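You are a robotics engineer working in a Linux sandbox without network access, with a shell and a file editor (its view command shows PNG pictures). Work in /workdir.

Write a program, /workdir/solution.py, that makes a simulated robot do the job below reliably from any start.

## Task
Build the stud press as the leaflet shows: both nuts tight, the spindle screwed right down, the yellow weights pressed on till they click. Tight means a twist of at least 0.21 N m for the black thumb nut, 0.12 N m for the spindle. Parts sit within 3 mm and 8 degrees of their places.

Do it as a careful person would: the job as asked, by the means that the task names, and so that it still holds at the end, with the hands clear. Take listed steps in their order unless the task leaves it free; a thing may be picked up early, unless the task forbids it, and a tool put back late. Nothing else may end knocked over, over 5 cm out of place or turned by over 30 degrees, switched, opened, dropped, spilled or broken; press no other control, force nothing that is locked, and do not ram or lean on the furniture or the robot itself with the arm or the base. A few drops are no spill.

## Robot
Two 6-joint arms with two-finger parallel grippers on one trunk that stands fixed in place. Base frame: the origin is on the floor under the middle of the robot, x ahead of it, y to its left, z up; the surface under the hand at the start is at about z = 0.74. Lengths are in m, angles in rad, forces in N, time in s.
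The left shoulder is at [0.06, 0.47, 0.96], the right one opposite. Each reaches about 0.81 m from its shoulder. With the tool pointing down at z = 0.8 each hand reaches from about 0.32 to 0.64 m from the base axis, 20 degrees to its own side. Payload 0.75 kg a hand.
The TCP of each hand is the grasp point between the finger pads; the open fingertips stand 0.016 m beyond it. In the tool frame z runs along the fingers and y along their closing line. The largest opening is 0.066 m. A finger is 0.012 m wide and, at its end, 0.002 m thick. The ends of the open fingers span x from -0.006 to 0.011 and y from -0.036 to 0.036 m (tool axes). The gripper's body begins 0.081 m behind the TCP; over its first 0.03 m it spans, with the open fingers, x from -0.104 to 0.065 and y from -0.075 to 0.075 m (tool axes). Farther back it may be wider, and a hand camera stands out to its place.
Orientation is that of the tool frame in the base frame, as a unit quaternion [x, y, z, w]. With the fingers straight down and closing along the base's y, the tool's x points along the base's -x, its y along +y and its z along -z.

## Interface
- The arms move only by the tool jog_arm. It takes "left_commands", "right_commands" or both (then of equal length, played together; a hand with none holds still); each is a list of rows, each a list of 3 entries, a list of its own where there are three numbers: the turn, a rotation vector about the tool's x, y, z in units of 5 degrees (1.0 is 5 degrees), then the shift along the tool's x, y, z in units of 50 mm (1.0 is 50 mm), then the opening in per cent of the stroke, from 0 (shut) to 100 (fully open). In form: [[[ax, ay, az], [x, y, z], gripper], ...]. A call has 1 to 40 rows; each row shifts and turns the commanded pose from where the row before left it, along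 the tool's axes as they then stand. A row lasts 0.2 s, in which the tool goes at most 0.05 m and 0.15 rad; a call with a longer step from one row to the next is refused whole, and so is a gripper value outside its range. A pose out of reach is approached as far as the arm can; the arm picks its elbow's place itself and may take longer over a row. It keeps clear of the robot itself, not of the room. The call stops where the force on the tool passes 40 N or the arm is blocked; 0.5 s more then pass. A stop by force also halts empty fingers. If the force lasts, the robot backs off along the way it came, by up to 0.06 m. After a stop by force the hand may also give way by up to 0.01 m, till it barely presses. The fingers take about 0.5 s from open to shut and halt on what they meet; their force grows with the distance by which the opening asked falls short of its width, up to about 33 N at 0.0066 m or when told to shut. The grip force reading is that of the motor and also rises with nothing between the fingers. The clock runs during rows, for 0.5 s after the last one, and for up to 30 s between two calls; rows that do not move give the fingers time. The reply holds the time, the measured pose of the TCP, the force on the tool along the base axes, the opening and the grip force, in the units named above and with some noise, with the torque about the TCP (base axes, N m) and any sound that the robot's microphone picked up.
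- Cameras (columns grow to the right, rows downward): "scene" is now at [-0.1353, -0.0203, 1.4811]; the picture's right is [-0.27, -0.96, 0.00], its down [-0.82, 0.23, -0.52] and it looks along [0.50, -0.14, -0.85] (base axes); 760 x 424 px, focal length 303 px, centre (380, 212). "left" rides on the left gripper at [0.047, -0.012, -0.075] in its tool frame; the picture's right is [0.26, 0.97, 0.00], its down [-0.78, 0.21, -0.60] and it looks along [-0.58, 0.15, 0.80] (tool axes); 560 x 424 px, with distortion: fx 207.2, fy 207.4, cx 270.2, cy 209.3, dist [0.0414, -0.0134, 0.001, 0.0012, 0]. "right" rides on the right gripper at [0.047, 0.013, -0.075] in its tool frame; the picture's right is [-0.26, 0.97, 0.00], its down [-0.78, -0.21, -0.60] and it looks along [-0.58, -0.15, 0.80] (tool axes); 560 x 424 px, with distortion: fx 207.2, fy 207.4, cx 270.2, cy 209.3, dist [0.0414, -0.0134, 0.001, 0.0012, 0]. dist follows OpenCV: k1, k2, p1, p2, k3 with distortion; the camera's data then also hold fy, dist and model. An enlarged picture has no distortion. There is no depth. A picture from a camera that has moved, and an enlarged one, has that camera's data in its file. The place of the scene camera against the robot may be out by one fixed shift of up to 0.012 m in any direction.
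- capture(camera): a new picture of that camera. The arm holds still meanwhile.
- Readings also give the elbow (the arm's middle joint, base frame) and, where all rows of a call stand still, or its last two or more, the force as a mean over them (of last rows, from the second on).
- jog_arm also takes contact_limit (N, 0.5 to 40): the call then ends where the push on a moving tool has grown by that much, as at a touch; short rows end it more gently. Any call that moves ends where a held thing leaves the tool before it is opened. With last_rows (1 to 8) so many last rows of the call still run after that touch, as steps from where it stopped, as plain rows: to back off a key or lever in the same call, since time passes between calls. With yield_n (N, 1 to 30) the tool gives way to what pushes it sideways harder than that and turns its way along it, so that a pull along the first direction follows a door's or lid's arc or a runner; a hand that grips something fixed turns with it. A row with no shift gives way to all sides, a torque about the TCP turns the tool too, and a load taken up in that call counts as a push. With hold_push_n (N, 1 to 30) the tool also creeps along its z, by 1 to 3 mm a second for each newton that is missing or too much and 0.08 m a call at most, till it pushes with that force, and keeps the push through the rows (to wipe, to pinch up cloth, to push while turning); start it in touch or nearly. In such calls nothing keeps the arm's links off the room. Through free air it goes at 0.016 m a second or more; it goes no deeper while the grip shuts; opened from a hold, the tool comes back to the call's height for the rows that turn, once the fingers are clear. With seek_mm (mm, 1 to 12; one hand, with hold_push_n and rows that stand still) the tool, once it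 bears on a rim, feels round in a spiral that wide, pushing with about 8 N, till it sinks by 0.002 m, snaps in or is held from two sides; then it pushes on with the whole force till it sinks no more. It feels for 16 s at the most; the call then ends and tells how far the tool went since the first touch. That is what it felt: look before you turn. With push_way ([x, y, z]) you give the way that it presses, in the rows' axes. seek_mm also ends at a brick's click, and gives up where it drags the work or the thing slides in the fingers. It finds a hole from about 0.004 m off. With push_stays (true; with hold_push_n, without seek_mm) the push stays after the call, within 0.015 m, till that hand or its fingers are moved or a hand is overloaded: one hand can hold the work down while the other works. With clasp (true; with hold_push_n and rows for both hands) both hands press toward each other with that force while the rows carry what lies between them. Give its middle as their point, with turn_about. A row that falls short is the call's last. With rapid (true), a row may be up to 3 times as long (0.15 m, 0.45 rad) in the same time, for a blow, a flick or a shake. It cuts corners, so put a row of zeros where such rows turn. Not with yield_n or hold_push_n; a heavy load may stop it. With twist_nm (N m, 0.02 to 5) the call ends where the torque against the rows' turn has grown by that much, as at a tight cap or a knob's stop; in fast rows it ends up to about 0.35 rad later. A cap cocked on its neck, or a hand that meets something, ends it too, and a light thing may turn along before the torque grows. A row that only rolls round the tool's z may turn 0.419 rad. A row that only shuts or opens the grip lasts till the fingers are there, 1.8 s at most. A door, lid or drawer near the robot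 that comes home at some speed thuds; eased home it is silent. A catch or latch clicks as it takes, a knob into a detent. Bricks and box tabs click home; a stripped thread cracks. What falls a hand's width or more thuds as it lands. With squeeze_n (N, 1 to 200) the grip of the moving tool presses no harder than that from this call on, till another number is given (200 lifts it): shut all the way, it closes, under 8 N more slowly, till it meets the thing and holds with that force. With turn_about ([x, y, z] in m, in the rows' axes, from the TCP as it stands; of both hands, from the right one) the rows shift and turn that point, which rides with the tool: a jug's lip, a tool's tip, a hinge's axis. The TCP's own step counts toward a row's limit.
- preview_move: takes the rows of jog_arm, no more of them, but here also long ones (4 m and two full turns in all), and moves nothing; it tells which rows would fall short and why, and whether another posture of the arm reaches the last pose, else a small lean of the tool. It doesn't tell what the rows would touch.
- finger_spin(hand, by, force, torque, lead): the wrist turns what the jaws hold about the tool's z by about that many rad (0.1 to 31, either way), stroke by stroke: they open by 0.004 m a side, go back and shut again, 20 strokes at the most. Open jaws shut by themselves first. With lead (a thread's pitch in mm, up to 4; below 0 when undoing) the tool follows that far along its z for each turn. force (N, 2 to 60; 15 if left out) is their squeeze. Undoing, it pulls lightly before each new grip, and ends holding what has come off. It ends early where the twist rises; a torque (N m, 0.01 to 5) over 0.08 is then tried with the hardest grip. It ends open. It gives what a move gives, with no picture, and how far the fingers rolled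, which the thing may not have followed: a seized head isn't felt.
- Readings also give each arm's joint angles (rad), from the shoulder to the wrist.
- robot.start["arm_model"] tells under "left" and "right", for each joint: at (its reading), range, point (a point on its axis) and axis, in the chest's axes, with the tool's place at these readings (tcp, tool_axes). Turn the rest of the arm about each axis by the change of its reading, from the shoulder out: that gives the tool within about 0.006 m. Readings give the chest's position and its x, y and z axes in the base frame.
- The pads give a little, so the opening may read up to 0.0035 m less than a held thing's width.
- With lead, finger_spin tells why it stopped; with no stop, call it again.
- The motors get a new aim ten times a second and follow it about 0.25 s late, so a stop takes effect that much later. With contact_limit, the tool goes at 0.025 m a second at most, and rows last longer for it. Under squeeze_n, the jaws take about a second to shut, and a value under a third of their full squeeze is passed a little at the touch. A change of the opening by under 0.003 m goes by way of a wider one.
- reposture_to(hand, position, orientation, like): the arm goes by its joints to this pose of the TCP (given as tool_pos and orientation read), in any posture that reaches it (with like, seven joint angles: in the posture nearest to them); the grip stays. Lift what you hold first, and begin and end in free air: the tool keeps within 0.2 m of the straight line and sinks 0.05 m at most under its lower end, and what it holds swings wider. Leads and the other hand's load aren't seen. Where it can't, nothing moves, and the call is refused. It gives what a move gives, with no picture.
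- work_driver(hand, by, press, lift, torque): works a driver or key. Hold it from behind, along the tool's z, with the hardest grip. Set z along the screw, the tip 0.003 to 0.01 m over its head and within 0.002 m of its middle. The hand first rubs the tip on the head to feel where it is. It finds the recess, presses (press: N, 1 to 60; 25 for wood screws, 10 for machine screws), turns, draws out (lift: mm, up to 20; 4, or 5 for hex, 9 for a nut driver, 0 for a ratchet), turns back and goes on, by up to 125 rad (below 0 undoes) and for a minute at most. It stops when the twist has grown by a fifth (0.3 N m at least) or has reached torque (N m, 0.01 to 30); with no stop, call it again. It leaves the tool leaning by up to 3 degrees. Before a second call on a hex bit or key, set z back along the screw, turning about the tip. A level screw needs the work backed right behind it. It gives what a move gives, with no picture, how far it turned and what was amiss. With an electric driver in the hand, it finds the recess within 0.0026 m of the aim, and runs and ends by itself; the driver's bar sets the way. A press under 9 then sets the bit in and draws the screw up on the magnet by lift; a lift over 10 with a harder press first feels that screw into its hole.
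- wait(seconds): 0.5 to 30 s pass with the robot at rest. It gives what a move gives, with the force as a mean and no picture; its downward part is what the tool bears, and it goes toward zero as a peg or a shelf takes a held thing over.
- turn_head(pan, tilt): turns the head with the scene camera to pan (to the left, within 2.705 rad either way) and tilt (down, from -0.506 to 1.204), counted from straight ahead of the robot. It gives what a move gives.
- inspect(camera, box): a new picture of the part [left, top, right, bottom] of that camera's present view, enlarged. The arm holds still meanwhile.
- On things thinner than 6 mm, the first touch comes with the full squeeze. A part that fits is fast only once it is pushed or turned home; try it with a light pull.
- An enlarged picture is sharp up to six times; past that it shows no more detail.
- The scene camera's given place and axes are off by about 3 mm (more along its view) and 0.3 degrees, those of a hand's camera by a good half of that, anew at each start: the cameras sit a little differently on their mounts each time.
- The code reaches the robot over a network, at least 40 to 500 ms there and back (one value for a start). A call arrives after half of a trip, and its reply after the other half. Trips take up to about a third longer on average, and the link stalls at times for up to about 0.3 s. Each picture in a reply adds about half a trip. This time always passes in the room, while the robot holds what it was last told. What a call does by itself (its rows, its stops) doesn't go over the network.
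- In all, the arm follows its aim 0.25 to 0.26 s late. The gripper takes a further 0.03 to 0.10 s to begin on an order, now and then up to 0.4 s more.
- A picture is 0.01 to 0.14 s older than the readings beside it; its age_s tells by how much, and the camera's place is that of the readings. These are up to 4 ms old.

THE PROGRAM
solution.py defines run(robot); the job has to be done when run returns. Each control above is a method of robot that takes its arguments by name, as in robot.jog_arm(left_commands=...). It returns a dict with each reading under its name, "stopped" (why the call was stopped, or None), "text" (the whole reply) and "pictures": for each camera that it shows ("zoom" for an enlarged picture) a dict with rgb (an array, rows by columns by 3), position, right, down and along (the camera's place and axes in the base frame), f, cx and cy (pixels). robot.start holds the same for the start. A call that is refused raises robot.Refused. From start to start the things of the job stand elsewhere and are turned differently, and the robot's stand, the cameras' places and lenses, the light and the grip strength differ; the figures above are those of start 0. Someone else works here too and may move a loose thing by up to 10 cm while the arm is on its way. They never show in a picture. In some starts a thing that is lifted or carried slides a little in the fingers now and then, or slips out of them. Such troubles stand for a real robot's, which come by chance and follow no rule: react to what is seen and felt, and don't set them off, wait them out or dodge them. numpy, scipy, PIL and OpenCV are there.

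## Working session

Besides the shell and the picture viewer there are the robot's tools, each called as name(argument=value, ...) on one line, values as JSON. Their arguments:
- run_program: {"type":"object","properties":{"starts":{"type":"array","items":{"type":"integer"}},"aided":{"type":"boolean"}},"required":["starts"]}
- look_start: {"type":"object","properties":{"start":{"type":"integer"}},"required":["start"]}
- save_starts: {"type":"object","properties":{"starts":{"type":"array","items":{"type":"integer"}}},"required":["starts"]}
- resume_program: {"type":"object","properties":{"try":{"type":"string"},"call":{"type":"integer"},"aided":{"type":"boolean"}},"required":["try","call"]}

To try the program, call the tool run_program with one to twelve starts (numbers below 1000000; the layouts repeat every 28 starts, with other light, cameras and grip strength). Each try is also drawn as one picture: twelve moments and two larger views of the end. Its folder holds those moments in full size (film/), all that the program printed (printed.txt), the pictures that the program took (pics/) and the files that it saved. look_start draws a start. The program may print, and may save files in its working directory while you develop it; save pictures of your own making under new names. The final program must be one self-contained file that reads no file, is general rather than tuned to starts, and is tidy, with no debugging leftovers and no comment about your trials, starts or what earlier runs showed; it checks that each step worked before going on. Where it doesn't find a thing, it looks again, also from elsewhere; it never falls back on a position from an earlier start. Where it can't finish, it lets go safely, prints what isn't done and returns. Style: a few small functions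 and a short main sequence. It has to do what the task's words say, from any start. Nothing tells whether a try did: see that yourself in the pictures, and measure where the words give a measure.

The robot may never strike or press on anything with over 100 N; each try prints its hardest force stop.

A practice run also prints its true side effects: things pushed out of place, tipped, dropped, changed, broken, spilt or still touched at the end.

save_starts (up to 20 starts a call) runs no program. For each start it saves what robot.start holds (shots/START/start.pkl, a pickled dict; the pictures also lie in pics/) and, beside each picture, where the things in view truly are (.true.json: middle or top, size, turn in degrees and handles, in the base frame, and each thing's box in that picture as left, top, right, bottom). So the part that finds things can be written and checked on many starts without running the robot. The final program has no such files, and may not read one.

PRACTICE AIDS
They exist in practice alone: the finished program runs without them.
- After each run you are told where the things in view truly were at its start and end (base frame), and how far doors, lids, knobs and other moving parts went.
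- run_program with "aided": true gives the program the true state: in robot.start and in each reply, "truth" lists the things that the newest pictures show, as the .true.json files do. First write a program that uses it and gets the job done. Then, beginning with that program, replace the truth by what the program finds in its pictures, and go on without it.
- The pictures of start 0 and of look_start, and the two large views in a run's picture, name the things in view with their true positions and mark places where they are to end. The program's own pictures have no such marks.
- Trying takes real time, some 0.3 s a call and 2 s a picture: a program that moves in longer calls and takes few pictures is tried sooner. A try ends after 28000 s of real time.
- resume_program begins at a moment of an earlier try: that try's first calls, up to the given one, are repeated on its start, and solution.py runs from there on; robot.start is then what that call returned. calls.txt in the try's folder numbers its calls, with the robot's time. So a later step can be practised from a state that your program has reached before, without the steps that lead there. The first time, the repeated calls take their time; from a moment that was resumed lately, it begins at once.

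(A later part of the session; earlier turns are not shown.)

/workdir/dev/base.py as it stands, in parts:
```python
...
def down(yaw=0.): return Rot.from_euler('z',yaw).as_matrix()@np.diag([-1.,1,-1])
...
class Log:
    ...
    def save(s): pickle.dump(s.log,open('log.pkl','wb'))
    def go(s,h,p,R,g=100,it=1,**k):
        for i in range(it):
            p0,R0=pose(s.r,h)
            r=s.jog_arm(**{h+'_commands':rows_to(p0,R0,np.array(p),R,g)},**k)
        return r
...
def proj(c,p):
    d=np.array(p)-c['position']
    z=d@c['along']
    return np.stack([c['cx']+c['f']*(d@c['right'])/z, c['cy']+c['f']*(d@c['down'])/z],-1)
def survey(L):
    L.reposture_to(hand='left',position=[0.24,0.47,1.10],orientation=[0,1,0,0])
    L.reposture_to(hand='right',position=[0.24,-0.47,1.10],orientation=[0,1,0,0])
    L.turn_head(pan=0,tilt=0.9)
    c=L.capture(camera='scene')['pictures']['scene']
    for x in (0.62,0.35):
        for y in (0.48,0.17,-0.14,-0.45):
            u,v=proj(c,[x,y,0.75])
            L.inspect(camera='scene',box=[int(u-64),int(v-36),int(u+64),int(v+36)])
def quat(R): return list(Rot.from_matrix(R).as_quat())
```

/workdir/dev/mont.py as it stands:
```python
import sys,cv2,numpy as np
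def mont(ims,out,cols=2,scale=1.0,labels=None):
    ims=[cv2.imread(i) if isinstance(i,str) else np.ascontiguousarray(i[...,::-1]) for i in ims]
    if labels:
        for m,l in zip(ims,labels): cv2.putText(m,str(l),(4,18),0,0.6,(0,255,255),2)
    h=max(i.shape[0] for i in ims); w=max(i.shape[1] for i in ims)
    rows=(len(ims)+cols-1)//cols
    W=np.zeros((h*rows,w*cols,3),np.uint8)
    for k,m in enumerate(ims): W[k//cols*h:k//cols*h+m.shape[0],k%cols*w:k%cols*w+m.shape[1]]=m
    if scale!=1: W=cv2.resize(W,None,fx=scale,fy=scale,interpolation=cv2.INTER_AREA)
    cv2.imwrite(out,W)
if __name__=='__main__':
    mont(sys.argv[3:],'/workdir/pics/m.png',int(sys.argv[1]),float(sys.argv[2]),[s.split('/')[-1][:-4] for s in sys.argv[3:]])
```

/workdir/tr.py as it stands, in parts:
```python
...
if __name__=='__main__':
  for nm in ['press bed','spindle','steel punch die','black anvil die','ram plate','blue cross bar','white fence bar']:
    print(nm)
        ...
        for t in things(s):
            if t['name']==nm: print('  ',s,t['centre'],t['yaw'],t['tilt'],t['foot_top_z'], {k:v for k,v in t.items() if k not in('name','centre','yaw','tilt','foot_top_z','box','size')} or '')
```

```bash
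cd /workdir/dev; python3 tex2.py ../runs/007_start3 ../runs/007_start31; cat > kin.py <<'EOF'
import numpy as np,pickle,sys
from scipy.spatial.transform import Rotation as Rot
from scipy.optimize import least_squares
np.set_printoptions(precision=2,suppress=True,linewidth=200)
J=[0,1,3,4,5,6]
def fk(m,q):
    R=np.eye(3);t=np.array([0,0,0.96]);ax=[];pt=[]
    for k,j in enumerate(J):
        a=np.array(m['axis'][j]);a/=np.linalg.norm(a);c=np.array(m['point'][j])
        ax.append(R@a);pt.append(R@c+t)
        Q=Rot.from_rotvec(a*(q[k]-m['at'][j])).as_matrix()
        t=t+R@(c-Q@c);R=R@Q
    return R@np.array(m['tcp'])+t,R@np.array(m['tool_axes']).T,np.array(ax),np.array(pt)
if __name__=='__main__':
 for d in sys.argv[1:]:
  out,am=pickle.load(open(d+'/poses.pkl','rb'))
  e=[(fk(am[o['h']],o['q'][J])[0]-o['tp'])*1000 for o in out]; print('fk-read',np.mean(e,0),np.std(e,0))
  for mode in ('off','off+grav','off+grav+gain','off+sincos'):
    A=[];b=[]
    for o in out:
        hh=0 if o['h']=='left' else 1
        q=o['q'][J];p,R,ax,pt=fk(am[o['h']],q); tp=o['tp']
        dR=o['R']@o['R0'].T; dp=o['p']+dR@(tp-o['p0'])-tp
        Jm=np.vstack([np.cross(ax,tp-pt).T,ax.T])
        cols=[Jm]
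        # mount
        cols.append(np.block([[R,np.zeros((3,3))],[np.zeros((3,3)),R]])[:,:5])
        if 'grav' in mode:
            g=np.array([0,0,-1.])
            cs=[]
            for j,P in ((1,pt[2]),(1,pt[4]),(2,pt[4]),(4,tp)):
                cs.append(Jm[:,j]*(ax[j]@np.cross(P-pt[j],g)))
            cols.append(np.array(cs).T)
        if 'gain' in mode: cols.append(Jm*(q-np.array([.6,.4,1.3,0,1.4,0])))
        if 'sincos' in mode: cols+= [Jm*np.sin(q),Jm*np.cos(q)]
        C=np.hstack(cols); n=C.shape[1]
        row=np.zeros((6,2*n+9)); row[:,hh*n:hh*n+n]=C
        r=tp-np.array([0.4,0,0.74])
        row[:3,2*n:2*n+3]=np.eye(3); row[:3,2*n+3]=r
        for k in range(3): row[:3,2*n+4+k]=np.cross(np.eye(3)[k],r); row[3+k,2*n+4+k]=1
        w=np.array([1000]*3+[200]*3)[:,None]
        A.append(row*w); b.append(np.r_[dp,Rot.from_matrix(dR).as_rotvec()]*w[:,0])
    A=np.vstack(A);b=np.hstack(b)
    x=np.linalg.solve(A.T@A+np.eye(A.shape[1])*30,A.T@b); r=(b-A@x).reshape(-1,6)
    print(d,mode,'res mm',r[:,:3].std(0),'deg',np.degrees(r[:,3:].std(0)/200))
    if mode=='off+grav':
        for hh in (0,1): print('   off deg',np.degrees(x[hh*n:hh*n+6]),'mount',x[hh*n+6:hh*n+9]*1000,np.degrees(x[hh*n+9:hh*n+11]),'grav',np.degrees(x[hh*n+11:hh*n+n]))
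        print('   world',x[2*n:2*n+4]*1000,np.degrees(x[2*n+4:2*n+7]))
EOF
python3 kin.py ../runs/007_start10 ../runs/007_start3 ../runs/007_start31
```

```text
fk-read [-0.01 -0.02  0.04] [0.25 0.25 0.32]
../runs/007_start10 off res mm [0.3  0.33 0.27] deg [0.06 0.05 0.03]
../runs/007_start10 off+grav res mm [0.26 0.27 0.24] deg [0.06 0.07 0.04]
   off deg [ 0.07  0.17 -0.44 -0.75  0.34  0.73] mount [ 1.07  1.73 -0.02] [-0.12 -0.09] grav [ 0.85 -0.69  1.25  0.14]
   off deg [-0.7  -0.03 -1.09  2.33  0.1  -2.87] mount [-2.79  1.03 -2.17] [-0.04 -0.23] grav [ 0.52 -0.16  2.81 -0.36]
   world [-9.02 -0.42 -1.53 -0.58] [ 0.03 -0.03 -0.19]
../runs/007_start10 off+grav+gain res mm [0.23 0.23 0.22] deg [0.06 0.05 0.05]
../runs/007_start10 off+sincos res mm [0.23 0.25 0.22] deg [0.06 0.06 0.04]
fk-read [-0.   -0.07 -0.  ] [0.26 0.3  0.34]
../runs/007_start3 off res mm [0.43 0.41 0.45] deg [0.09 0.11 0.07]
../runs/007_start3 off+grav res mm [0.42 0.39 0.44] deg [0.09 0.1  0.07]
   off deg [ 0.5  -0.41  0.07 -0.83 -2.7  -2.57] mount [ 0.22 -0.91 -1.32] [-0.05  0.11] grav [ 0.81 -0.66  2.96  0.33]
   off deg [ 0.16 -0.45  0.6  -0.97 -1.68 -1.96] mount [-1.79  1.17  0.35] [-0.05 -0.08] grav [-1.9   1.54 -0.8  -1.04]
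   world [-11.3   -8.45   0.2    2.1 ] [-0.15  0.18  0.29]
../runs/007_start3 off+grav+gain res mm [0.41 0.36 0.44] deg [0.1  0.1  0.06]
../runs/007_start3 off+sincos res mm [0.42 0.35 0.45] deg [0.1  0.1  0.06]
fk-read [-0.05  0.04 -0.07] [0.26 0.29 0.32]
../runs/007_start31 off res mm [0.27 0.28 0.27] deg [0.06 0.05 0.04]
../runs/007_start31 off+grav res mm [0.27 0.26 0.25] deg [0.06 0.05 0.04]
   off deg [ 0.48 -0.48  0.96 -0.82 -2.87 -2.7 ] mount [-1.36  0.33  0.17] [-0.14 -0.15] grav [-1.71  1.36 -0.78 -0.48]
   off deg [ 0.21 -0.2   0.75 -1.03 -1.9  -1.91] mount [ 1.56  2.58 -2.89] [-0.04 -0.1 ] grav [-0.57  0.3  -0.4  -0.47]
   world [ 1.34  1.54  2.38 -4.5 ] [-0.02  0.03  0.17]
../runs/007_start31 off+grav+gain res mm [0.26 0.25 0.24] deg [0.06 0.05 0.04]
../runs/007_start31 off+sincos res mm [0.26 0.25 0.26] deg [0.06 0.05 0.04]
```

```bash
cd /workdir/dev; cat >> kin.py <<'EOF'
def ik(m,p,R,q):
    q=np.array(q,float)
    for _ in range(20):
        p0,R0,ax,pt=fk(m,q)
        e=np.r_[p-p0,Rot.from_matrix(R@R0.T).as_rotvec()]
        q+=np.linalg.solve(np.vstack([np.cross(ax,p0-pt).T,ax.T]),e)
        if abs(e).max()<1e-7: break
    return q
def chain(log):
    am=log[0][2]['arm_model']; cmd={}; prev={}
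    for n,k,r in log:
        if n=='reposture_to': cmd[k['hand']]=(np.array(k['position'],float),Rot.from_quat(k['orientation']).as_matrix()); h=k['hand']
        elif n=='jog_arm':
            h='left' if 'left_commands' in k else 'right'
            p,R=cmd[h]
            for a,s,g in k[h+'_commands']:
                p=p+R@np.array(s)*0.05; R=R@Rot.from_rotvec(np.radians(5)*np.array(a)).as_matrix()
            cmd[h]=(p,R)
        else: continue
        q=np.array(r[h+'_joint angles'])[J]
        qc=ik(am[h],*cmd[h],q)
        yield n,h,k,r,q,qc,q-prev.get(h,q),cmd[h]
        prev[h]=q
EOF
python3 - <<'EOF'
from kin import *
np.set_printoptions(precision=0,suppress=True,linewidth=200)
log=pickle.load(open('../runs/007_start10/log.pkl','rb'))
for i,(n,h,k,r,q,qc,dq,c) in enumerate(chain(log)):
    if i<26: print(n[:3],h[0],'dq',dq*1000,'e',(qc-q)*1000,'ep',(c[0]-r[h+'_tool_pos'])*1000,r['clock'])
log=pickle.load(open('../runs/006_start3/log.pkl','rb'))
EOF
```

```text
rep l dq [0. 0. 0. 0. 0. 0.] e [ -5. -11.  -0.  -0.   1.  -6.] ep [-1.  1.  2.] 2.1
rep r dq [0. 0. 0. 0. 0. 0.] e [-10. -11.   1.   5.   2.  -8.] ep [-2. -1.  2.] 3.5
rep r dq [ 561.  340.  207.    7. -550. -267.] e [ 7. -2.  2. -2. -5. -3.] ep [-0.  1.  0.] 7.3
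jog r dq [ 0.  2.  0.  0. -2.  0.] e [ 7. -4.  2. -2. -3. -3.] ep [-1.  1.  1.] 8.3
jog r dq [    5.   911. -1265.    -5.   367.  -679.] e [ -2.   1. -38.  -1.  12.  -8.] ep [ 5.  2. 11.] 10.9
jog r dq [ 0.  4. -7.  0.  3.  0.] e [ -2.  -3. -31.  -1.   9.  -8.] ep [ 4.  1. 10.] 11.9
jog r dq [ -68. -915. 1353.    3. -462.  192.] e [ -8. -30.  12.   2.   1.   5.] ep [-2. -3.  5.] 14.6
jog r dq [ 0. -5.  5.  0. -2.  0.] e [ -8. -25.   7.   2.   3.   5.] ep [-1. -3.  5.] 15.6
jog r dq [-100.   99. -147.    3.   61. 1292.] e [ -6.  -6. -16.   3.   2.   6.] ep [5. 1. 6.] 18.7
jog r dq [ 0.  0. -1.  0.  2.  1.] e [ -6.  -6. -15.   3.  -0.   5.] ep [5. 1. 6.] 19.7
jog r dq [  72.  634. -885.   -3.  253. -171.] e [  4.  -2. -34.   2.   6.  -8.] ep [ 5.  6. 11.] 21.9
jog r dq [ 0.  0.  0.  2. -4. -1.] e [  4.  -2. -34.   0.  10.  -7.] ep [ 4.  5. 11.] 22.9
jog r dq [ -361.   234.  -417.     5.   183. -1238.] e [ -3.  -2. -34.   4.   8. -11.] ep [ 5. -0. 11.] 25.2
jog r dq [ 0.  2. -6.  0.  2. -2.] e [ -3.  -4. -28.   4.   6.  -9.] ep [ 4. -0. 11.] 26.2
jog r dq [ 572.  188. -293.  -17.  107.  337.] e [  5.   5. -54.  -4.  21.   8.] ep [ 1.  4. 14.] 29.2
jog r dq [ 0.  4. -7.  0.  1.  0.] e [  5.   1. -47.  -4.  20.   8.] ep [ 1.  3. 13.] 30.1
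jog r dq [ 122.  -44.   77.    3.  -21. -391.] e [  3. -29. -21.  -0.  10.  -8.] ep [-0.  3. 23.] 32.0
jog r dq [0. 0. 0. 0. 2. 0.] e [  3. -29. -21.  -0.   8.  -8.] ep [-0.  3. 22.] 33.0
jog r dq [-134. -646. 1059.   14. -441. 1417.] e [ -1. -29.   3.  -2.  -6.  13.] ep [ 1.  0. 11.] 36.5
jog r dq [ 0. -2.  2.  0.  0.  0.] e [ -1. -27.   1.  -2.  -6.  13.] ep [ 1.  0. 11.] 37.5
jog r dq [-162. -429.  496.   -5.  -67.  351.] e [ -9. -20.   5.   3.  -6.   4.] ep [ 0. -2.  4.] 39.2
jog r dq [ 0. -2.  3.  0.  0.  0.] e [ -9. -18.   2.   3.  -6.   4.] ep [ 1. -1.  4.] 40.2
jog r dq [ 375.  456. -556.   -7.  110.  412.] e [  0.   2. -29.  -1.   6.   6.] ep [4. 5. 7.] 42.3
jog r dq [ 0.  3. -6.  0.  2.  2.] e [  0.  -1. -23.  -1.   4.   4.] ep [3. 4. 8.] 43.3
jog r dq [ 94.  35.  -5.   0. -24. 534.] e [  3.  -6. -13.   1.  -7.   7.] ep [1. 5. 7.] 44.8
jog r dq [0. 2. 0. 0. 0. 3.] e [  3.  -8. -13.   1.  -7.   4.] ep [1. 5. 7.] 45.8
```

```bash
cd /workdir; cat > solution.py <<'EOF'
import sys,os; sys.path.insert(0,'/workdir/dev')
from base import *
def run(robot):
    L=Log(robot); survey(L)
    st=int(os.getcwd().split('start')[-1])
    T=[]
    for n,k,r in L.log:
        for t in r.get('truth',[]):
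            if not any(u['name']==t['name'] for u in T): T.append(t)
    if st in (3,10):
        h='right'
        for p in ([0.45,-0.15,0.94],[0.35,-0.3,0.86]):
            L.reposture_to(hand=h,position=p,orientation=quat(down(0)))
            for ax in (2,0,1):
                for sg in [1]*5+[-1]*10+[1]*5:
                    d=[0,0,0]; d[ax]=sg*0.06
                    L.jog_arm(right_commands=[[[0,0,0],d,100]])
    if st==2:
        h='right'
        p=np.array([0.33,-0.05,1.05])
        for i,(yaw,pit) in enumerate([(0,0),(90,0),(180,0),(-90,0),(0,-50),(90,-50),(-90,-50),(45,0)]):
            R=Rot.from_euler('y',pit,degrees=True).as_matrix()@down(np.radians(yaw))
            try: L.reposture_to(hand=h,position=list(p),orientation=quat(R))
            except robot.Refused as e: print(e); continue
            L.jog_arm(right_commands=[[[0,0,0],[0,0,0],100]]*2)
            c=L.capture(camera='scene')['pictures']['scene']
            u,v=proj(c,p-R[:,2]*0.09)
            L.inspect(camera='scene',box=[int(u-150),max(0,int(v-84)),int(u+150),int(v+84)])
    if st in (13,9):
        for h,sg in (('right',-1),('left',1)):
            first=True
            for t in T:
                c=np.array(t['centre'])
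                if c[1]*sg<0 and t['name']!='press bed' or 'section' in t['name']: continue
                for yaw in (-0.9,0.3):
                    R=down(yaw-sg*0.4)
                    p=np.r_[c[:2],t['foot_top_z'][1]+0.045]
                    hi=np.r_[p[:2],0.96]
                    if first: L.reposture_to(hand=h,position=list(hi),orientation=quat(R)); first=False
                    L.go(h,hi,R); L.go(h,p,R); L.jog_arm(**{h+'_commands':[[[0,0,0],[0,0,0],100]]*2})
                    cam=L.capture(camera=h)['pictures'][h]
                    if t['name']!='press bed':
                        u,v=proj(cam,c); w=int(np.clip(max(t['size'])*1500,50,130))
                        try: L.inspect(camera=h,box=[max(0,int(u-w)),max(0,int(v-w*.75)),int(u+w),int(v+w*.75)])
                        except robot.Refused as e: print(e)
                    L.go(h,hi,R)
            L.reposture_to(hand=h,position=[0.24,sg*0.47,1.10],orientation=[0,1,0,0])
    L.save()
EOF
```

```text
(no output)
```

run_program(starts=[2,3,10,13], aided=true)

```text
start 2: the program ran to its end; ended at 52 s after 44 calls; force stops 0; side effects: none; picture: runs/008_start2/film.png
truly, at the start (base frame, m): press bed middle [0.462, -0.124, 0.817], turned -79.0 degrees; black anvil die middle [0.529, 0.1, 0.783], turned -89.0 degrees; white fence bar middle [0.303, -0.077, 0.748], turned 151.0 degrees; ram plate middle [0.314, 0.188, 0.746], turned -99.0 degrees; steel punch die middle [0.455, 0.051, 0.765], turned 58.0 degrees; blue cross bar middle [0.384, 0.114, 0.748], turned -95.0 degrees; red rubber spring middle [0.303, -0.215, 0.762], turned 68.0 degrees; brass guide bush middle [0.587, -0.144, 0.748], turned 51.0 degrees; thick washer middle [0.325, -0.456,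 0.755], turned -72.0 degrees; red rubber spring middle [0.406, -0.332, 0.762], turned 147.0 degrees; brass guide bush middle [0.288, -0.157, 0.748], turned 67.0 degrees; thick washer middle [0.379, -0.438, 0.755], turned -72.0 degrees; black thumb nut middle [0.305, -0.296, 0.747], turned -158.0 degrees; black thumb nut middle [0.435, -0.274, 0.747], turned 3.0 degrees; spindle middle [0.476, 0.314, 0.751], turned 27.0 degrees; yellow fly weight middle [0.458, -0.466, 0.753], turned -145.0 degrees
truly, at the end (base frame, m): press bed middle [0.462, -0.124, 0.817], turned -79.0 degrees; black anvil die middle [0.529, 0.1, 0.783], turned -89.0 degrees; white fence bar middle [0.303, -0.077, 0.748], turned 151.0 degrees; ram plate middle [0.314, 0.188, 0.746], turned -99.0 degrees; steel punch die middle [0.455, 0.051, 0.765], turned 58.0 degrees; blue cross bar middle [0.384, 0.114, 0.748], turned -95.0 degrees; red rubber spring middle [0.303, -0.215, 0.762], turned 68.0 degrees; brass guide bush middle [0.587, -0.144, 0.748], turned 51.0 degrees; thick washer middle [0.325, -0.456, 0.755], turned -72.0 degrees; red rubber spring middle [0.406, -0.332, 0.762], turned 147.0 degrees; brass guide bush middle [0.288, -0.157, 0.748], turned 67.0 degrees; thick washer middle [0.379, -0.438, 0.755], turned -72.0 degrees; black thumb nut middle [0.305, -0.296, 0.747], turned -158.0 degrees; black thumb nut middle [0.435, -0.274, 0.747], turned 3.0 degrees; spindle middle [0.476, 0.314, 0.751], turned 27.0 degrees; yellow fly weight middle [0.458, -0.466, 0.753], turned -145.0 degrees

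start 3: the program ran to its end; ended at 118 s after 134 calls; force stops 0; side effects: none; picture: runs/008_start3/film.png
truly, at the start (base frame, m): press bed middle [0.462, 0.0, 0.817], turned -84.0 degrees; black anvil die middle [0.504, 0.168, 0.783], turned -91.0 degrees; white fence bar middle [0.322, -0.002, 0.748], turned -88.0 degrees; ram plate middle [0.283, 0.206, 0.746], turned -104.0 degrees; steel punch die middle [0.265, 0.133, 0.777], turned 74.0 degrees; blue cross bar middle [0.396, 0.241, 0.748], turned -91.0 degrees; red rubber spring middle [0.334, -0.258, 0.762], turned 153.0 degrees; brass guide bush middle [0.472, -0.303, 0.748], turned -131.0 degrees; thick washer middle [0.278, -0.399, 0.755], turned -56.0 degrees; red rubber spring middle [0.474, -0.138, 0.762], turned -35.0 degrees; brass guide bush middle [0.401, -0.182, 0.748], turned -93.0 degrees; thick washer middle [0.324, -0.368, 0.755], turned -56.0 degrees; black thumb nut middle [0.347, -0.089, 0.747], turned 51.0 degrees; black thumb nut middle [0.262, -0.187, 0.747], turned -178.0 degrees; spindle middle [0.424, 0.35, 0.751], turned -175.0 degrees; yellow fly weight middle [0.565, -0.303, 0.753], turned 114.0 degrees
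truly, at the end (base frame, m): press bed middle [0.462, 0.0, 0.817], turned -84.0 degrees; black anvil die middle [0.504, 0.168, 0.783], turned -91.0 degrees; white fence bar middle [0.322, -0.002, 0.748], turned -88.0 degrees; ram plate middle [0.283, 0.206, 0.746], turned -104.0 degrees; steel punch die middle [0.265, 0.133, 0.777], turned 74.0 degrees; blue cross bar middle [0.396, 0.241, 0.748], turned -91.0 degrees; red rubber spring middle [0.334, -0.258, 0.762], turned 153.0 degrees; brass guide bush middle [0.472, -0.303, 0.748], turned -131.0 degrees; thick washer middle [0.278, -0.399, 0.755], turned -56.0 degrees; red rubber spring middle [0.474, -0.138, 0.762], turned -35.0 degrees; brass guide bush middle [0.401, -0.182, 0.748], turned -93.0 degrees; thick washer middle [0.324, -0.368, 0.755], turned -56.0 degrees; black thumb nut middle [0.347, -0.089, 0.747], turned 51.0 degrees; black thumb nut middle [0.262, -0.187, 0.747], turned -178.0 degrees; spindle middle [0.424, 0.35, 0.751], turned -175.0 degrees; yellow fly weight middle [0.565, -0.303, 0.753], turned 114.0 degrees

start 10: the program ran to its end; ended at 106 s after 134 calls; force stops 0; side effects: none; picture: runs/008_start10/film.png
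truly, at the start (base frame, m): press bed middle [0.511, -0.008, 0.817], turned -76.0 degrees; black anvil die middle [0.56, 0.13, 0.783], turned -90.0 degrees; white fence bar middle [0.342, -0.196, 0.748], turned -70.0 degrees; ram plate middle [0.354, 0.063, 0.746], turned -118.0 degrees; steel punch die middle [0.32, 0.192, 0.765], turned 75.0 degrees; blue cross bar middle [0.477, 0.306, 0.748], turned -93.0 degrees; red rubber spring middle [0.304, -0.084, 0.762], turned 18.0 degrees; brass guide bush middle [0.538, -0.204, 0.748], turned -88.0 degrees; thick washer middle [0.337, -0.361, 0.755], turned -70.0 degrees; red rubber spring middle [0.702, -0.188, 0.762], turned 170.0 degrees; brass guide bush middle [0.395, -0.06, 0.748], turned -79.0 degrees; thick washer middle [0.389, -0.342, 0.755], turned -70.0 degrees; black thumb nut middle [0.42, -0.2, 0.747], turned 60.0 degrees; black thumb nut middle [0.484, -0.162, 0.747], turned -142.0 degrees; spindle middle [0.596, 0.342, 0.751], turned -138.0 degrees; yellow fly weight middle [0.469, -0.339, 0.753], turned -30.0 degrees
truly, at the end (base frame, m): press bed middle [0.511, -0.008, 0.817], turned -76.0 degrees; black anvil die middle [0.56, 0.13, 0.783], turned -90.0 degrees; white fence bar middle [0.342, -0.196, 0.748], turned -70.0 degrees; ram plate middle [0.354, 0.063, 0.746], turned -118.0 degrees; steel punch die middle [0.32, 0.192, 0.765], turned 75.0 degrees; blue cross bar middle [0.477, 0.306, 0.748], turned -93.0 degrees; red rubber spring middle [0.304, -0.084, 0.762], turned 18.0 degrees; brass guide bush middle [0.538, -0.204, 0.748], turned -88.0 degrees; thick washer middle [0.337, -0.361, 0.755], turned -70.0 degrees; red rubber spring middle [0.702, -0.188, 0.762], turned 170.0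 degrees; brass guide bush middle [0.395, -0.06, 0.748], turned -79.0 degrees; thick washer middle [0.389, -0.342, 0.755], turned -70.0 degrees; black thumb nut middle [0.42, -0.2, 0.747], turned 60.0 degrees; black thumb nut middle [0.484, -0.162, 0.747], turned -142.0 degrees; spindle middle [0.596, 0.342, 0.751], turned -138.0 degrees; yellow fly weight middle [0.469, -0.339, 0.753], turned -30.0 degrees

start 13: the program crashed; ended at 10 s after 13 calls; force stops 0; side effects: none; picture: runs/008_start13/film.png
truly, at the start (base frame, m): press bed middle [0.397, 0.015, 0.817], turned 113.0 degrees; black anvil die middle [0.487, 0.193, 0.783], turned -90.0 degrees; white fence bar middle [0.273, 0.095, 0.748], turned 98.0 degrees; ram plate middle [0.312, 0.439, 0.746], turned -6.0 degrees; steel punch die middle [0.43, 0.234, 0.751], turned -88.0 degrees; blue cross bar middle [0.35, 0.286, 0.748], turned -89.0 degrees; red rubber spring middle [0.401, -0.257, 0.762], turned -158.0 degrees; brass guide bush middle [0.321, -0.296, 0.748], turned -115.0 degrees; thick washer middle [0.251, -0.238, 0.755], turned -77.0 degrees; red rubber spring middle [0.425, -0.197, 0.762], turned 113.0 degrees; brass guide bush middle [0.515, -0.233, 0.748], turned 81.0 degrees; thick washer middle [0.305, -0.225, 0.755], turned -77.0 degrees; black thumb nut middle [0.323, -0.12, 0.747], turned -137.0 degrees; black thumb nut middle [0.444, -0.13, 0.747], turned 48.0 degrees; spindle middle [0.487, 0.333, 0.787], turned 0.0 degrees; yellow fly weight middle [0.463, -0.319, 0.753], turned -62.0 degrees
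truly, at the end (base frame, m): press bed middle [0.397, 0.015, 0.817], turned 113.0 degrees; black anvil die middle [0.487, 0.193, 0.783], turned -90.0 degrees; white fence bar middle [0.273, 0.095, 0.748], turned 98.0 degrees; ram plate middle [0.312, 0.439, 0.746], turned -6.0 degrees; steel punch die middle [0.43, 0.234, 0.751], turned -88.0 degrees; blue cross bar middle [0.35, 0.286, 0.748], turned -89.0 degrees; red rubber spring middle [0.401, -0.257, 0.762], turned -158.0 degrees; brass guide bush middle [0.321, -0.296, 0.748], turned -115.0 degrees; thick washer middle [0.251, -0.238, 0.755], turned -77.0 degrees; red rubber spring middle [0.425, -0.197, 0.762], turned 113.0 degrees; brass guide bush middle [0.515, -0.233, 0.748], turned 81.0 degrees; thick washer middle [0.305, -0.225, 0.755], turned -77.0 degrees; black thumb nut middle [0.323, -0.12, 0.747], turned -137.0 degrees; black thumb nut middle [0.444, -0.13, 0.747], turned 48.0 degrees; spindle middle [0.487, 0.333, 0.787], turned 0.0 degrees; yellow fly weight middle [0.463, -0.319, 0.753], turned -62.0 degrees
Traceback (most recent call last):
  File "solution.py", line 39, in run
    if first: L.reposture_to(hand=h,position=list(hi),orientation=quat(R)); first=False
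              ~~~~~~~~~~~~~~^^^^^^^^^^^^^^^^^^^^^^^^^^^^^^^^^^^^^^^^^^^^^^
  File "/workdir/dev/base.py", line 18, in f
    t=time.time(); r=getattr(s.robot,n)(**k); r['wall']=time.time()-t; s.log.append((n,k,r))
                     ~~~~~~~~~~~~~~~~~~^^^^^
Refused: it found no way there; nothing moved
```

```bash
cd /workdir; P=runs/008_start2/pics; python3 dev/mont.py 3 0.85 $(ls $P/*_zoom.png | tail -n +9); cd dev; python3 - <<'EOF'
from kin import *
import matplotlib
EOF
```

```text
Traceback (most recent call last):
  File "<stdin>", line 2, in <module>
ModuleNotFoundError: No module named 'matplotlib'
```

View /workdir/pics/m.png

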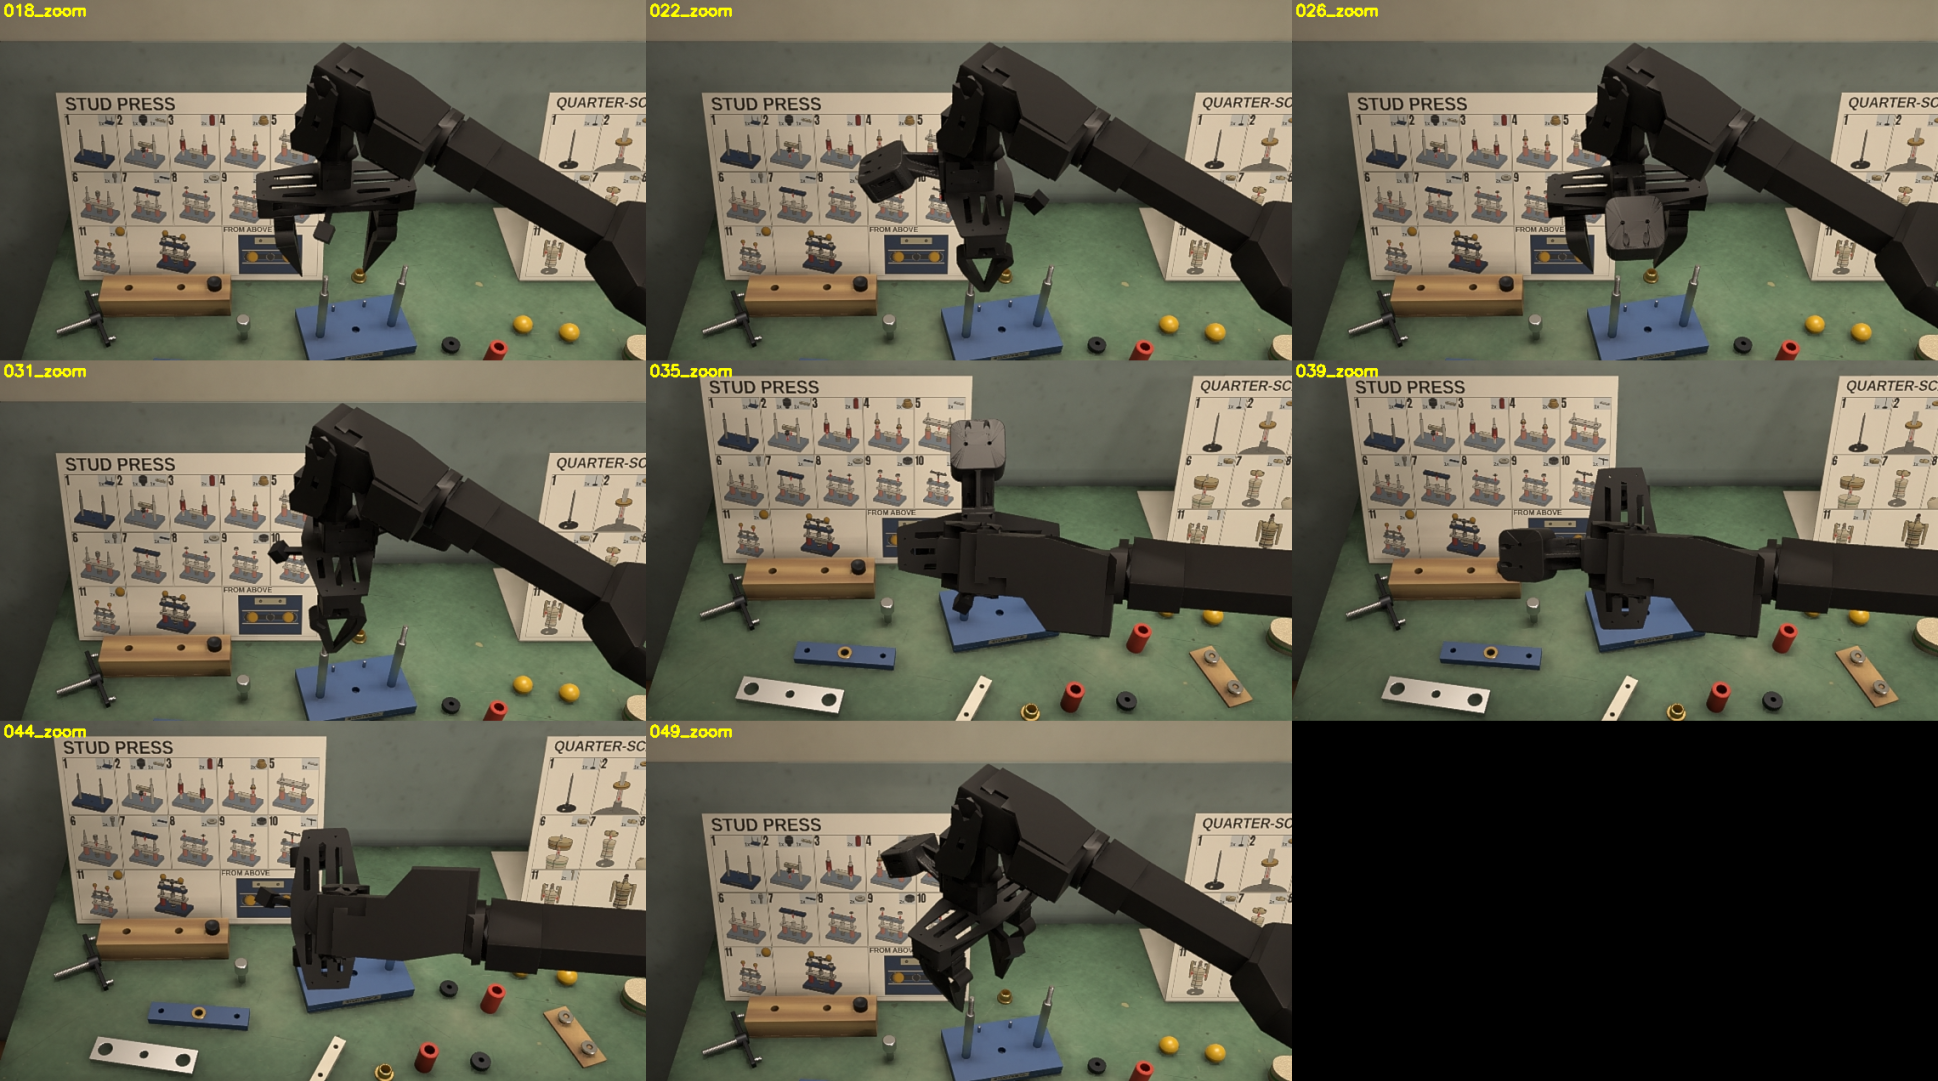

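```bash
cd /workdir/dev; cat > plot.py <<'EOF'
import numpy as np,cv2
def panel(series,title,w=400,h=280,dots=True):
    im=np.full((h,w,3),255,np.uint8)
    X=np.hstack([s[0] for s in series]);Y=np.hstack([s[1] for s in series])
    x0,x1,y0,y1=X.min(),X.max()+1e-9,Y.min(),Y.max()+1e-9
    f=lambda x,y:(int(45+(x-x0)/(x1-x0)*(w-55)),int(h-20-(y-y0)/(y1-y0)*(h-45)))
    if y0<0<y1: cv2.line(im,f(x0,0),f(x1,0),(200,200,200))
    cols=[(200,0,0),(0,0,200),(0,150,0),(0,150,200),(150,0,150),(0,0,0)]
    for k,(x,y) in enumerate(series):
        P=[f(a,b) for a,b in zip(x,y)]
        if dots!='only': cv2.polylines(im,[np.array(P)],False,cols[k%6],1,cv2.LINE_AA)
        if dots:
            for p in P: cv2.circle(im,p,2,cols[k%6],-1)
    for t,p in ((title,(60,14)),('%.3g'%y1,(0,28)),('%.3g'%y0,(0,h-20)),('%.3g'%x0,(45,h-4)),('%.3g'%x1,(w-45,h-4))): cv2.putText(im,t,p,0,0.42,(0,0,0),1,cv2.LINE_AA)
    return im
EOF
python3 - <<'EOF'
from kin import *
from plot import *
from mont import mont
P=[]
for st in (3,10):
    log=pickle.load(open(f'../runs/008_start{st}/log.pkl','rb'))
    C=list(chain(log))[2:]
    for seg in (C[:61],C[61:]):
        q=np.array([c[4] for c in seg]);qc=np.array([c[5] for c in seg])
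        for j in (0,1,2,4):
            P.append(panel([((qc[a:a+21,j]-qc[0,j])*1000,(q[a:a+21,j]-qc[0,j])*1000) for a in (0,20,40)],f'st{st} joint{j} q vs cmd'))
mont(P,'../pics/m.png',4)
EOF
```

```text
(no output)
```

View /workdir/pics/m.png

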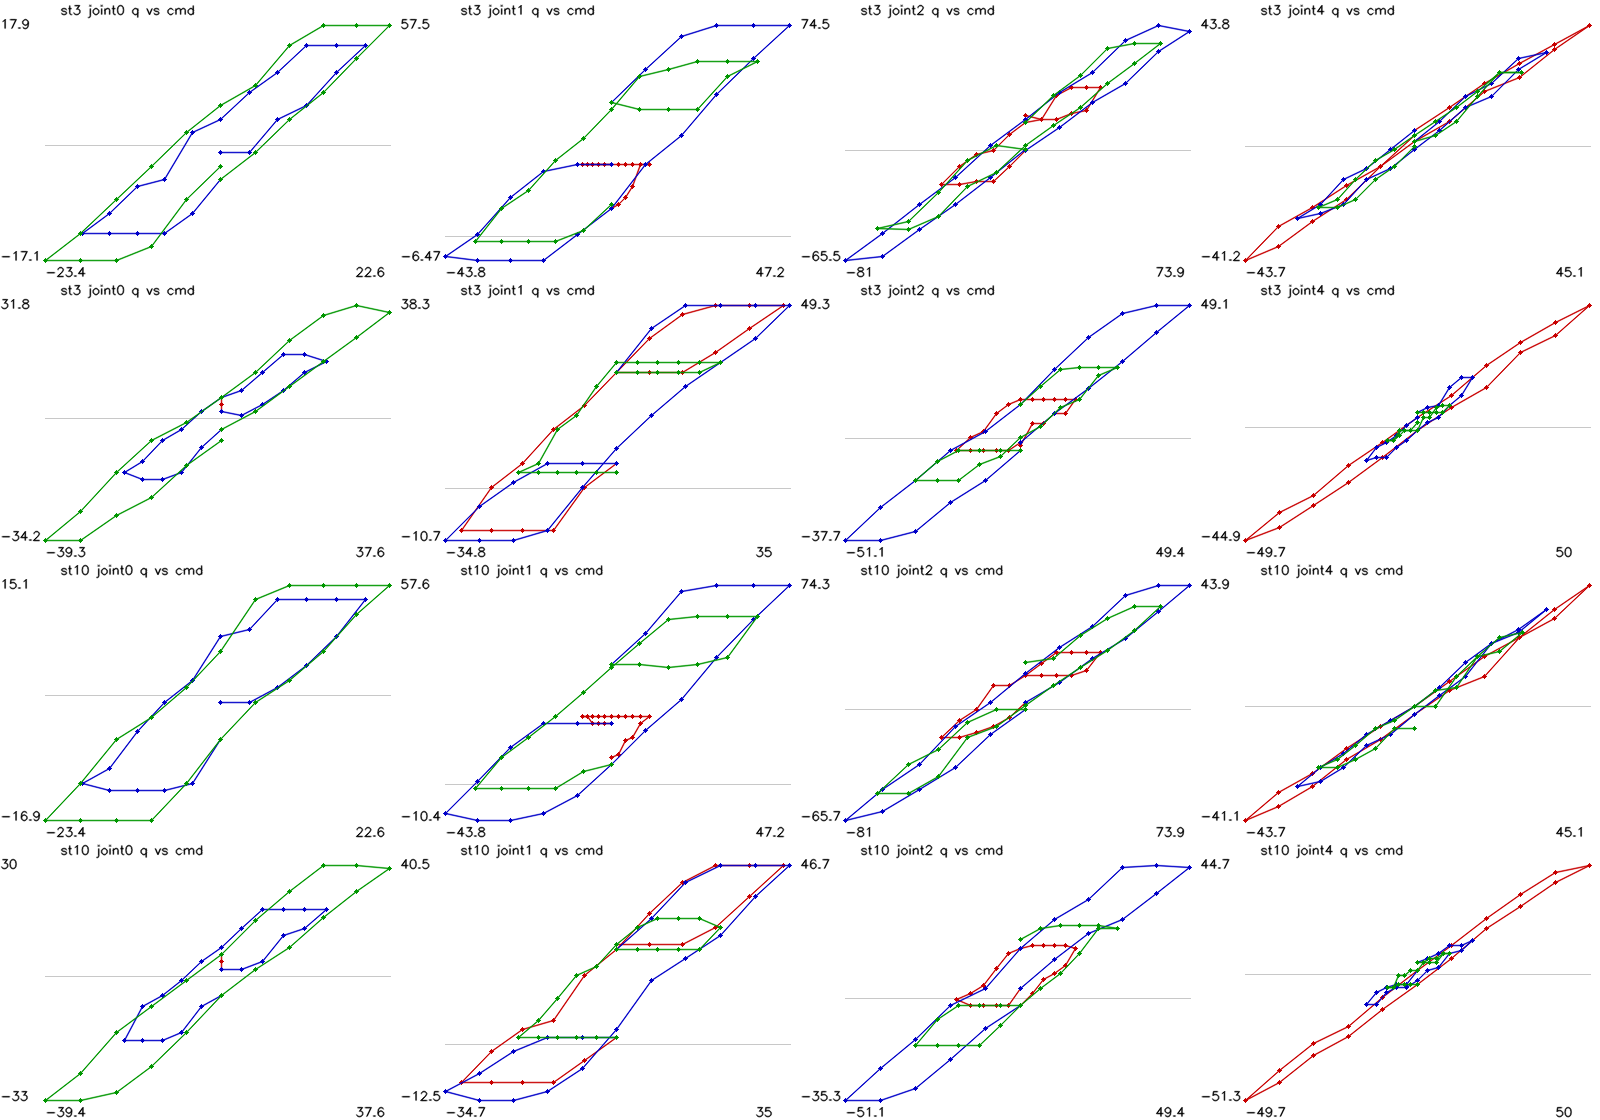

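```bash
cd /workdir/dev; python3 - <<'EOF'
from kin import *
np.set_printoptions(precision=1,suppress=True,linewidth=200)
# lag model: e = -(a*lever) + dir*(w0+w1*lever)
for st in (3,10,31):
  log=pickle.load(open(f'../runs/007_start{st}/log.pkl','rb')); am=log[0][2]['arm_model']
  for hh in ('left','right'):
    rows=[]
    for n,h,k,r,q,qc,dq,c in chain(log):
        if h!=hh or n!='jog_arm': continue
        if abs(np.array(k[h+'_commands'][0][1])).max()>0: last=dq; continue
        p,R,ax,pt=fk(am[h],q)
        lev=[np.hypot(*(pt[4]-pt[1])[:2]),np.hypot(*(pt[4]-pt[2])[:2])]
        rows.append((qc-q,last,lev,q))
    E=np.array([r[0] for r in rows])*1000;D=np.array([r[1] for r in rows]);Lv=np.array([r[2] for r in rows]);Q=np.array([r[3] for r in rows])
    s=''
    for j in range(6):
        ok=(abs(D[:,j])>(0.08 if j!=3 else 0.03))&(Q[:,2]>0.9); d=np.sign(D[ok,j])
        A=np.c_[np.ones(ok.sum()),d]
        x=np.linalg.lstsq(A,E[ok,j],rcond=None)[0]; s+=' | j%d c %.0f w %.1f sd %.1f'%(j,*x,(E[ok,j]-A@x).std())
    print(st,hh[0],s)
print(am['left']['point'],am['left']['range'])
EOF
```

```text
Traceback (most recent call last):
  File "<stdin>", line 13, in <module>
NameError: name 'last' is not defined. Did you mean: 'list'?
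```

```bash
cd /workdir/dev; python3 - <<'EOF'
from kin import *
from plot import *
from mont import mont
rows=[]
for st in (3,10,31):
  log=pickle.load(open(f'../runs/007_start{st}/log.pkl','rb')); am=log[0][2]['arm_model']
  for hh in ('left','right'):
    last=None
    for n,h,k,r,q,qc,dq,c in chain(log):
        if h!=hh or n!='jog_arm': continue
        if abs(np.array(k[h+'_commands'][0][1])).max()>0: last=dq; continue
        if last is None: continue
        p,R,ax,pt=fk(am[h],q)
        lev=[np.hypot(*(pt[4]-pt[1])[:2]),np.hypot(*(pt[4]-pt[2])[:2])]
        rows.append((qc-q,last,lev,q,st,hh))
E=np.array([r[0] for r in rows])*1000;D=np.array([r[1] for r in rows]);Lv=np.array([r[2] for r in rows]);Q=np.array([r[3] for r in rows])
P=[]
for hh in ('left','right'):
  S=np.array([r[5]==hh for r in rows])
  for j in range(6):
    t=0.08 if j!=3 else 0.03
    P.append(panel([(Lv[m,0],E[m,j]) for m in (S&(D[:,j]>t),S&(D[:,j]<-t))],f'{hh} j{j} lag vs reach (red=+)',dots='only'))
mont(P,'../pics/m.png',6,0.8)
EOF
```

```text
(no output)
```

View /workdir/pics/m.png

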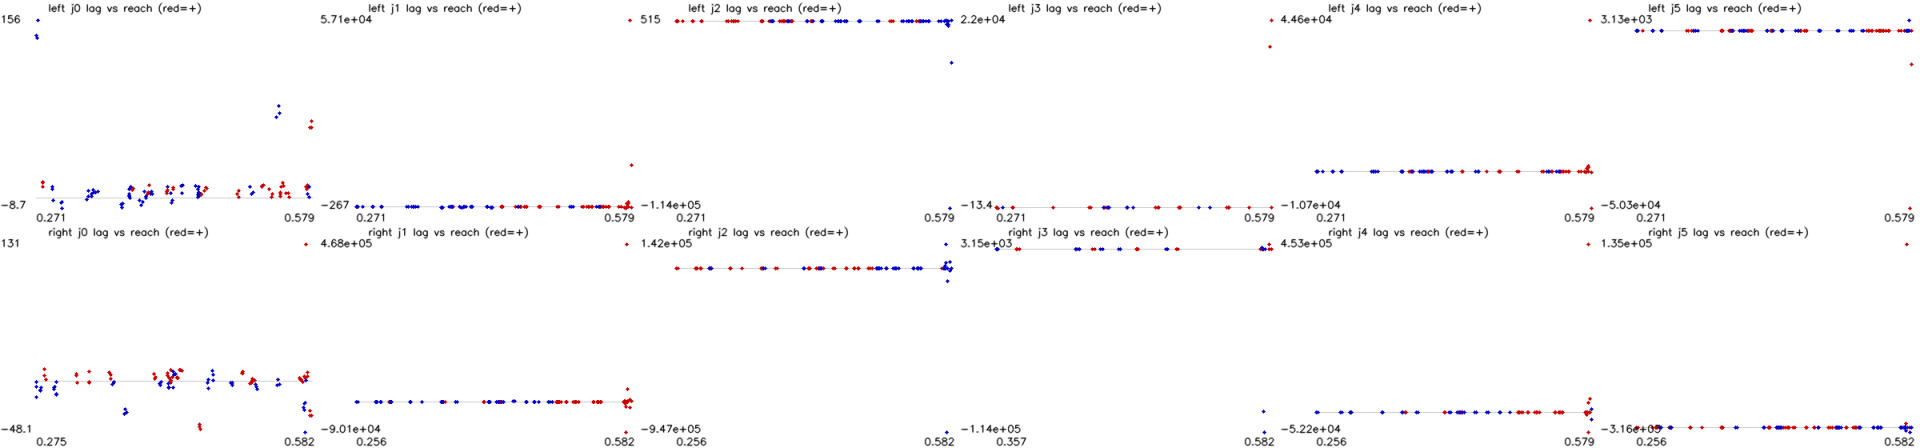

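```bash
cd /workdir/dev; python3 - <<'EOF'
from kin import *
for st in (3,10,31):
  log=pickle.load(open(f'../runs/007_start{st}/log.pkl','rb')); am=log[0][2]['arm_model']
  for hh in ('left','right'):
    last=None;rows=[]
    for n,h,k,r,q,qc,dq,c in chain(log):
        if h!=hh or n!='jog_arm': continue
        if abs(np.array(k[h+'_commands'][0][1])).max()>0: last=dq; continue
        if last is None or abs(qc-q).max()>0.08 or q[2]<0.8: continue
        p,R,ax,pt=fk(am[h],q)
        rows.append((qc-q,last,np.hypot(*(pt[4]-pt[1])[:2])))
    E=np.array([r[0] for r in rows])*1000;D=np.array([r[1] for r in rows]);Lv=np.array([r[2] for r in rows])
    s=''
    for j in range(6):
        t=0.08 if j!=3 else 0.03
        a,b=E[D[:,j]>t,j],E[D[:,j]<-t,j]
        s+=' |j%d +%5.1f(%.0f) -%5.1f(%.0f)'%(j,np.median(a),a.std(),np.median(b),b.std())
    print(st,hh[0],s)
    if st==10:
      for j in (1,2):
        for sg in (1,-1):
            m=D[:,j]*sg>0.08; o=np.argsort(Lv[m]); print('   ',j,sg,' '.join('%.2f:%.0f'%x for x in zip(Lv[m][o],E[m,j][o])))
EOF
```

```text
3 l  |j0 +  5.3(3) -  0.8(4) |j1 +  4.7(5) --13.5(9) |j2 +-17.4(10) --37.6(10) |j3 +  4.1(2) -  1.2(3) |j4 +  7.4(7) -  3.3(4) |j5 +  0.7(5) - -7.2(5)
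3 r  |j0 +  5.4(4) - -2.1(6) |j1 + -8.2(10) --19.1(11) |j2 +  2.1(20) --12.2(18) |j3 + -1.5(5) - -5.0(2) |j4 + -4.1(9) - -1.2(10) |j5 +  8.3(5) - -2.5(6)
10 l  |j0 +  8.1(4) -  4.8(5) |j1 +  6.1(7) - -6.9(10) |j2 +-26.7(14) --42.2(13) |j3 +  2.3(1) - -0.9(2) |j4 + 13.6(8) -  7.6(6) |j5 +  3.1(7) - -6.6(8)
    1 1 0.38:10 0.42:3 0.43:7 0.45:14 0.46:2 0.46:-3 0.48:10 0.50:-8 0.52:6 0.53:-0 0.54:18
    1 -1 0.28:2 0.29:-3 0.30:-1 0.33:-6 0.33:-3 0.34:-6 0.37:-29 0.38:-11 0.38:-15 0.39:-20 0.39:-6 0.39:-11 0.40:-6 0.42:-7 0.42:-23 0.45:-14 0.45:-18 0.51:19
    2 1 0.28:-29 0.29:-24 0.30:-29 0.33:-20 0.33:-25 0.34:-21 0.37:-0 0.38:-30 0.38:-21 0.39:-7 0.39:-35 0.39:-32 0.40:-32 0.42:-35 0.42:-2 0.45:-30 0.45:-24 0.51:-68
    2 -1 0.38:-34 0.40:-46 0.42:-42 0.42:-38 0.43:-42 0.45:-57 0.46:-30 0.46:-28 0.48:-60 0.50:-17 0.52:-48 0.53:-35 0.54:-65
10 r  |j0 +  5.6(4) - -5.6(5) |j1 + -1.9(5) --19.3(11) |j2 + -3.2(15) --30.9(11) |j3 +  4.0(1) - -2.1(4) |j4 +  5.7(6) - -2.9(7) |j5 +  4.1(4) - -6.2(4)
    1 1 0.30:-6 0.36:-2 0.41:-7 0.43:-1 0.43:-12 0.49:-2 0.49:-1 0.50:9 0.50:6 0.51:4 0.51:-2 0.54:-3 0.54:-5
    1 -1 0.26:-25 0.28:-18 0.28:-6 0.30:-19 0.32:-16 0.33:-26 0.36:-10 0.41:-27 0.42:-20 0.43:-4 0.47:-29 0.47:8 0.49:-33
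    2 1 0.26:7 0.28:2 0.28:4 0.30:7 0.32:-7 0.33:0 0.36:-14 0.41:1 0.42:-41 0.42:-10 0.43:-28 0.47:-4 0.47:-38 0.49:-2
    2 -1 0.30:-15 0.36:-19 0.41:-16 0.43:-23 0.43:-8 0.49:-34 0.49:-32 0.50:-47 0.50:-40 0.51:-38 0.51:-40 0.54:-31 0.54:-29
31 l  |j0 +  7.4(3) -  4.7(5) |j1 +  9.3(8) --11.1(10) |j2 +-20.3(13) --44.2(14) |j3 +  0.2(2) - -1.5(3) |j4 + 12.2(6) -  3.5(6) |j5 +  4.2(5) - -6.2(4)
31 r  |j0 +  2.3(3) - -3.5(5) |j1 + -3.4(8) --17.4(12) |j2 + -4.7(14) --22.4(12) |j3 +  2.9(3) -  1.8(0) |j4 +  5.6(8) -  1.1(4) |j5 + -1.2(5) - -7.5(4)
```

```bash
cd /workdir/dev; python3 - <<'EOF'
from kin import *
from plot import *
from mont import mont
P=[]
for d in ('008_start10','007_start10'):
    log=pickle.load(open(f'../runs/{d}/log.pkl','rb')); am=log[0][2]['arm_model']; rows=[];last=np.zeros(6)
    for n,h,k,r,q,qc,dq,c in chain(log):
        if h!='right' or n!='jog_arm': continue
        if abs(np.array(k[h+'_commands'][0][1])).max()>0:
            last=dq
            if d[2]=='7': continue
        if abs(qc-q).max()>0.08 or q[2]<0.8: continue
        p,R,ax,pt=fk(am[h],q)
        tau=np.cross(ax,p-pt)@np.array(r[h+'_force'])+ax@np.array(r[h+'_torque'])
        rows.append((qc-q,last,tau))
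    E=np.array([r[0] for r in rows])*1000;D=np.array([r[1] for r in rows]);T=np.array([r[2] for r in rows])
    for j in (0,1,2,4,5):
        P.append(panel([(E[m,j],T[m,j]) for m in (D[:,j]>0.002,D[:,j]<-0.002,abs(D[:,j])<=0.002)],f'{d} j{j} torque vs lag (red=+)',dots='only'))
mont(P,'../pics/m.png',5,0.9)
EOF
```

```text
(no output)
```

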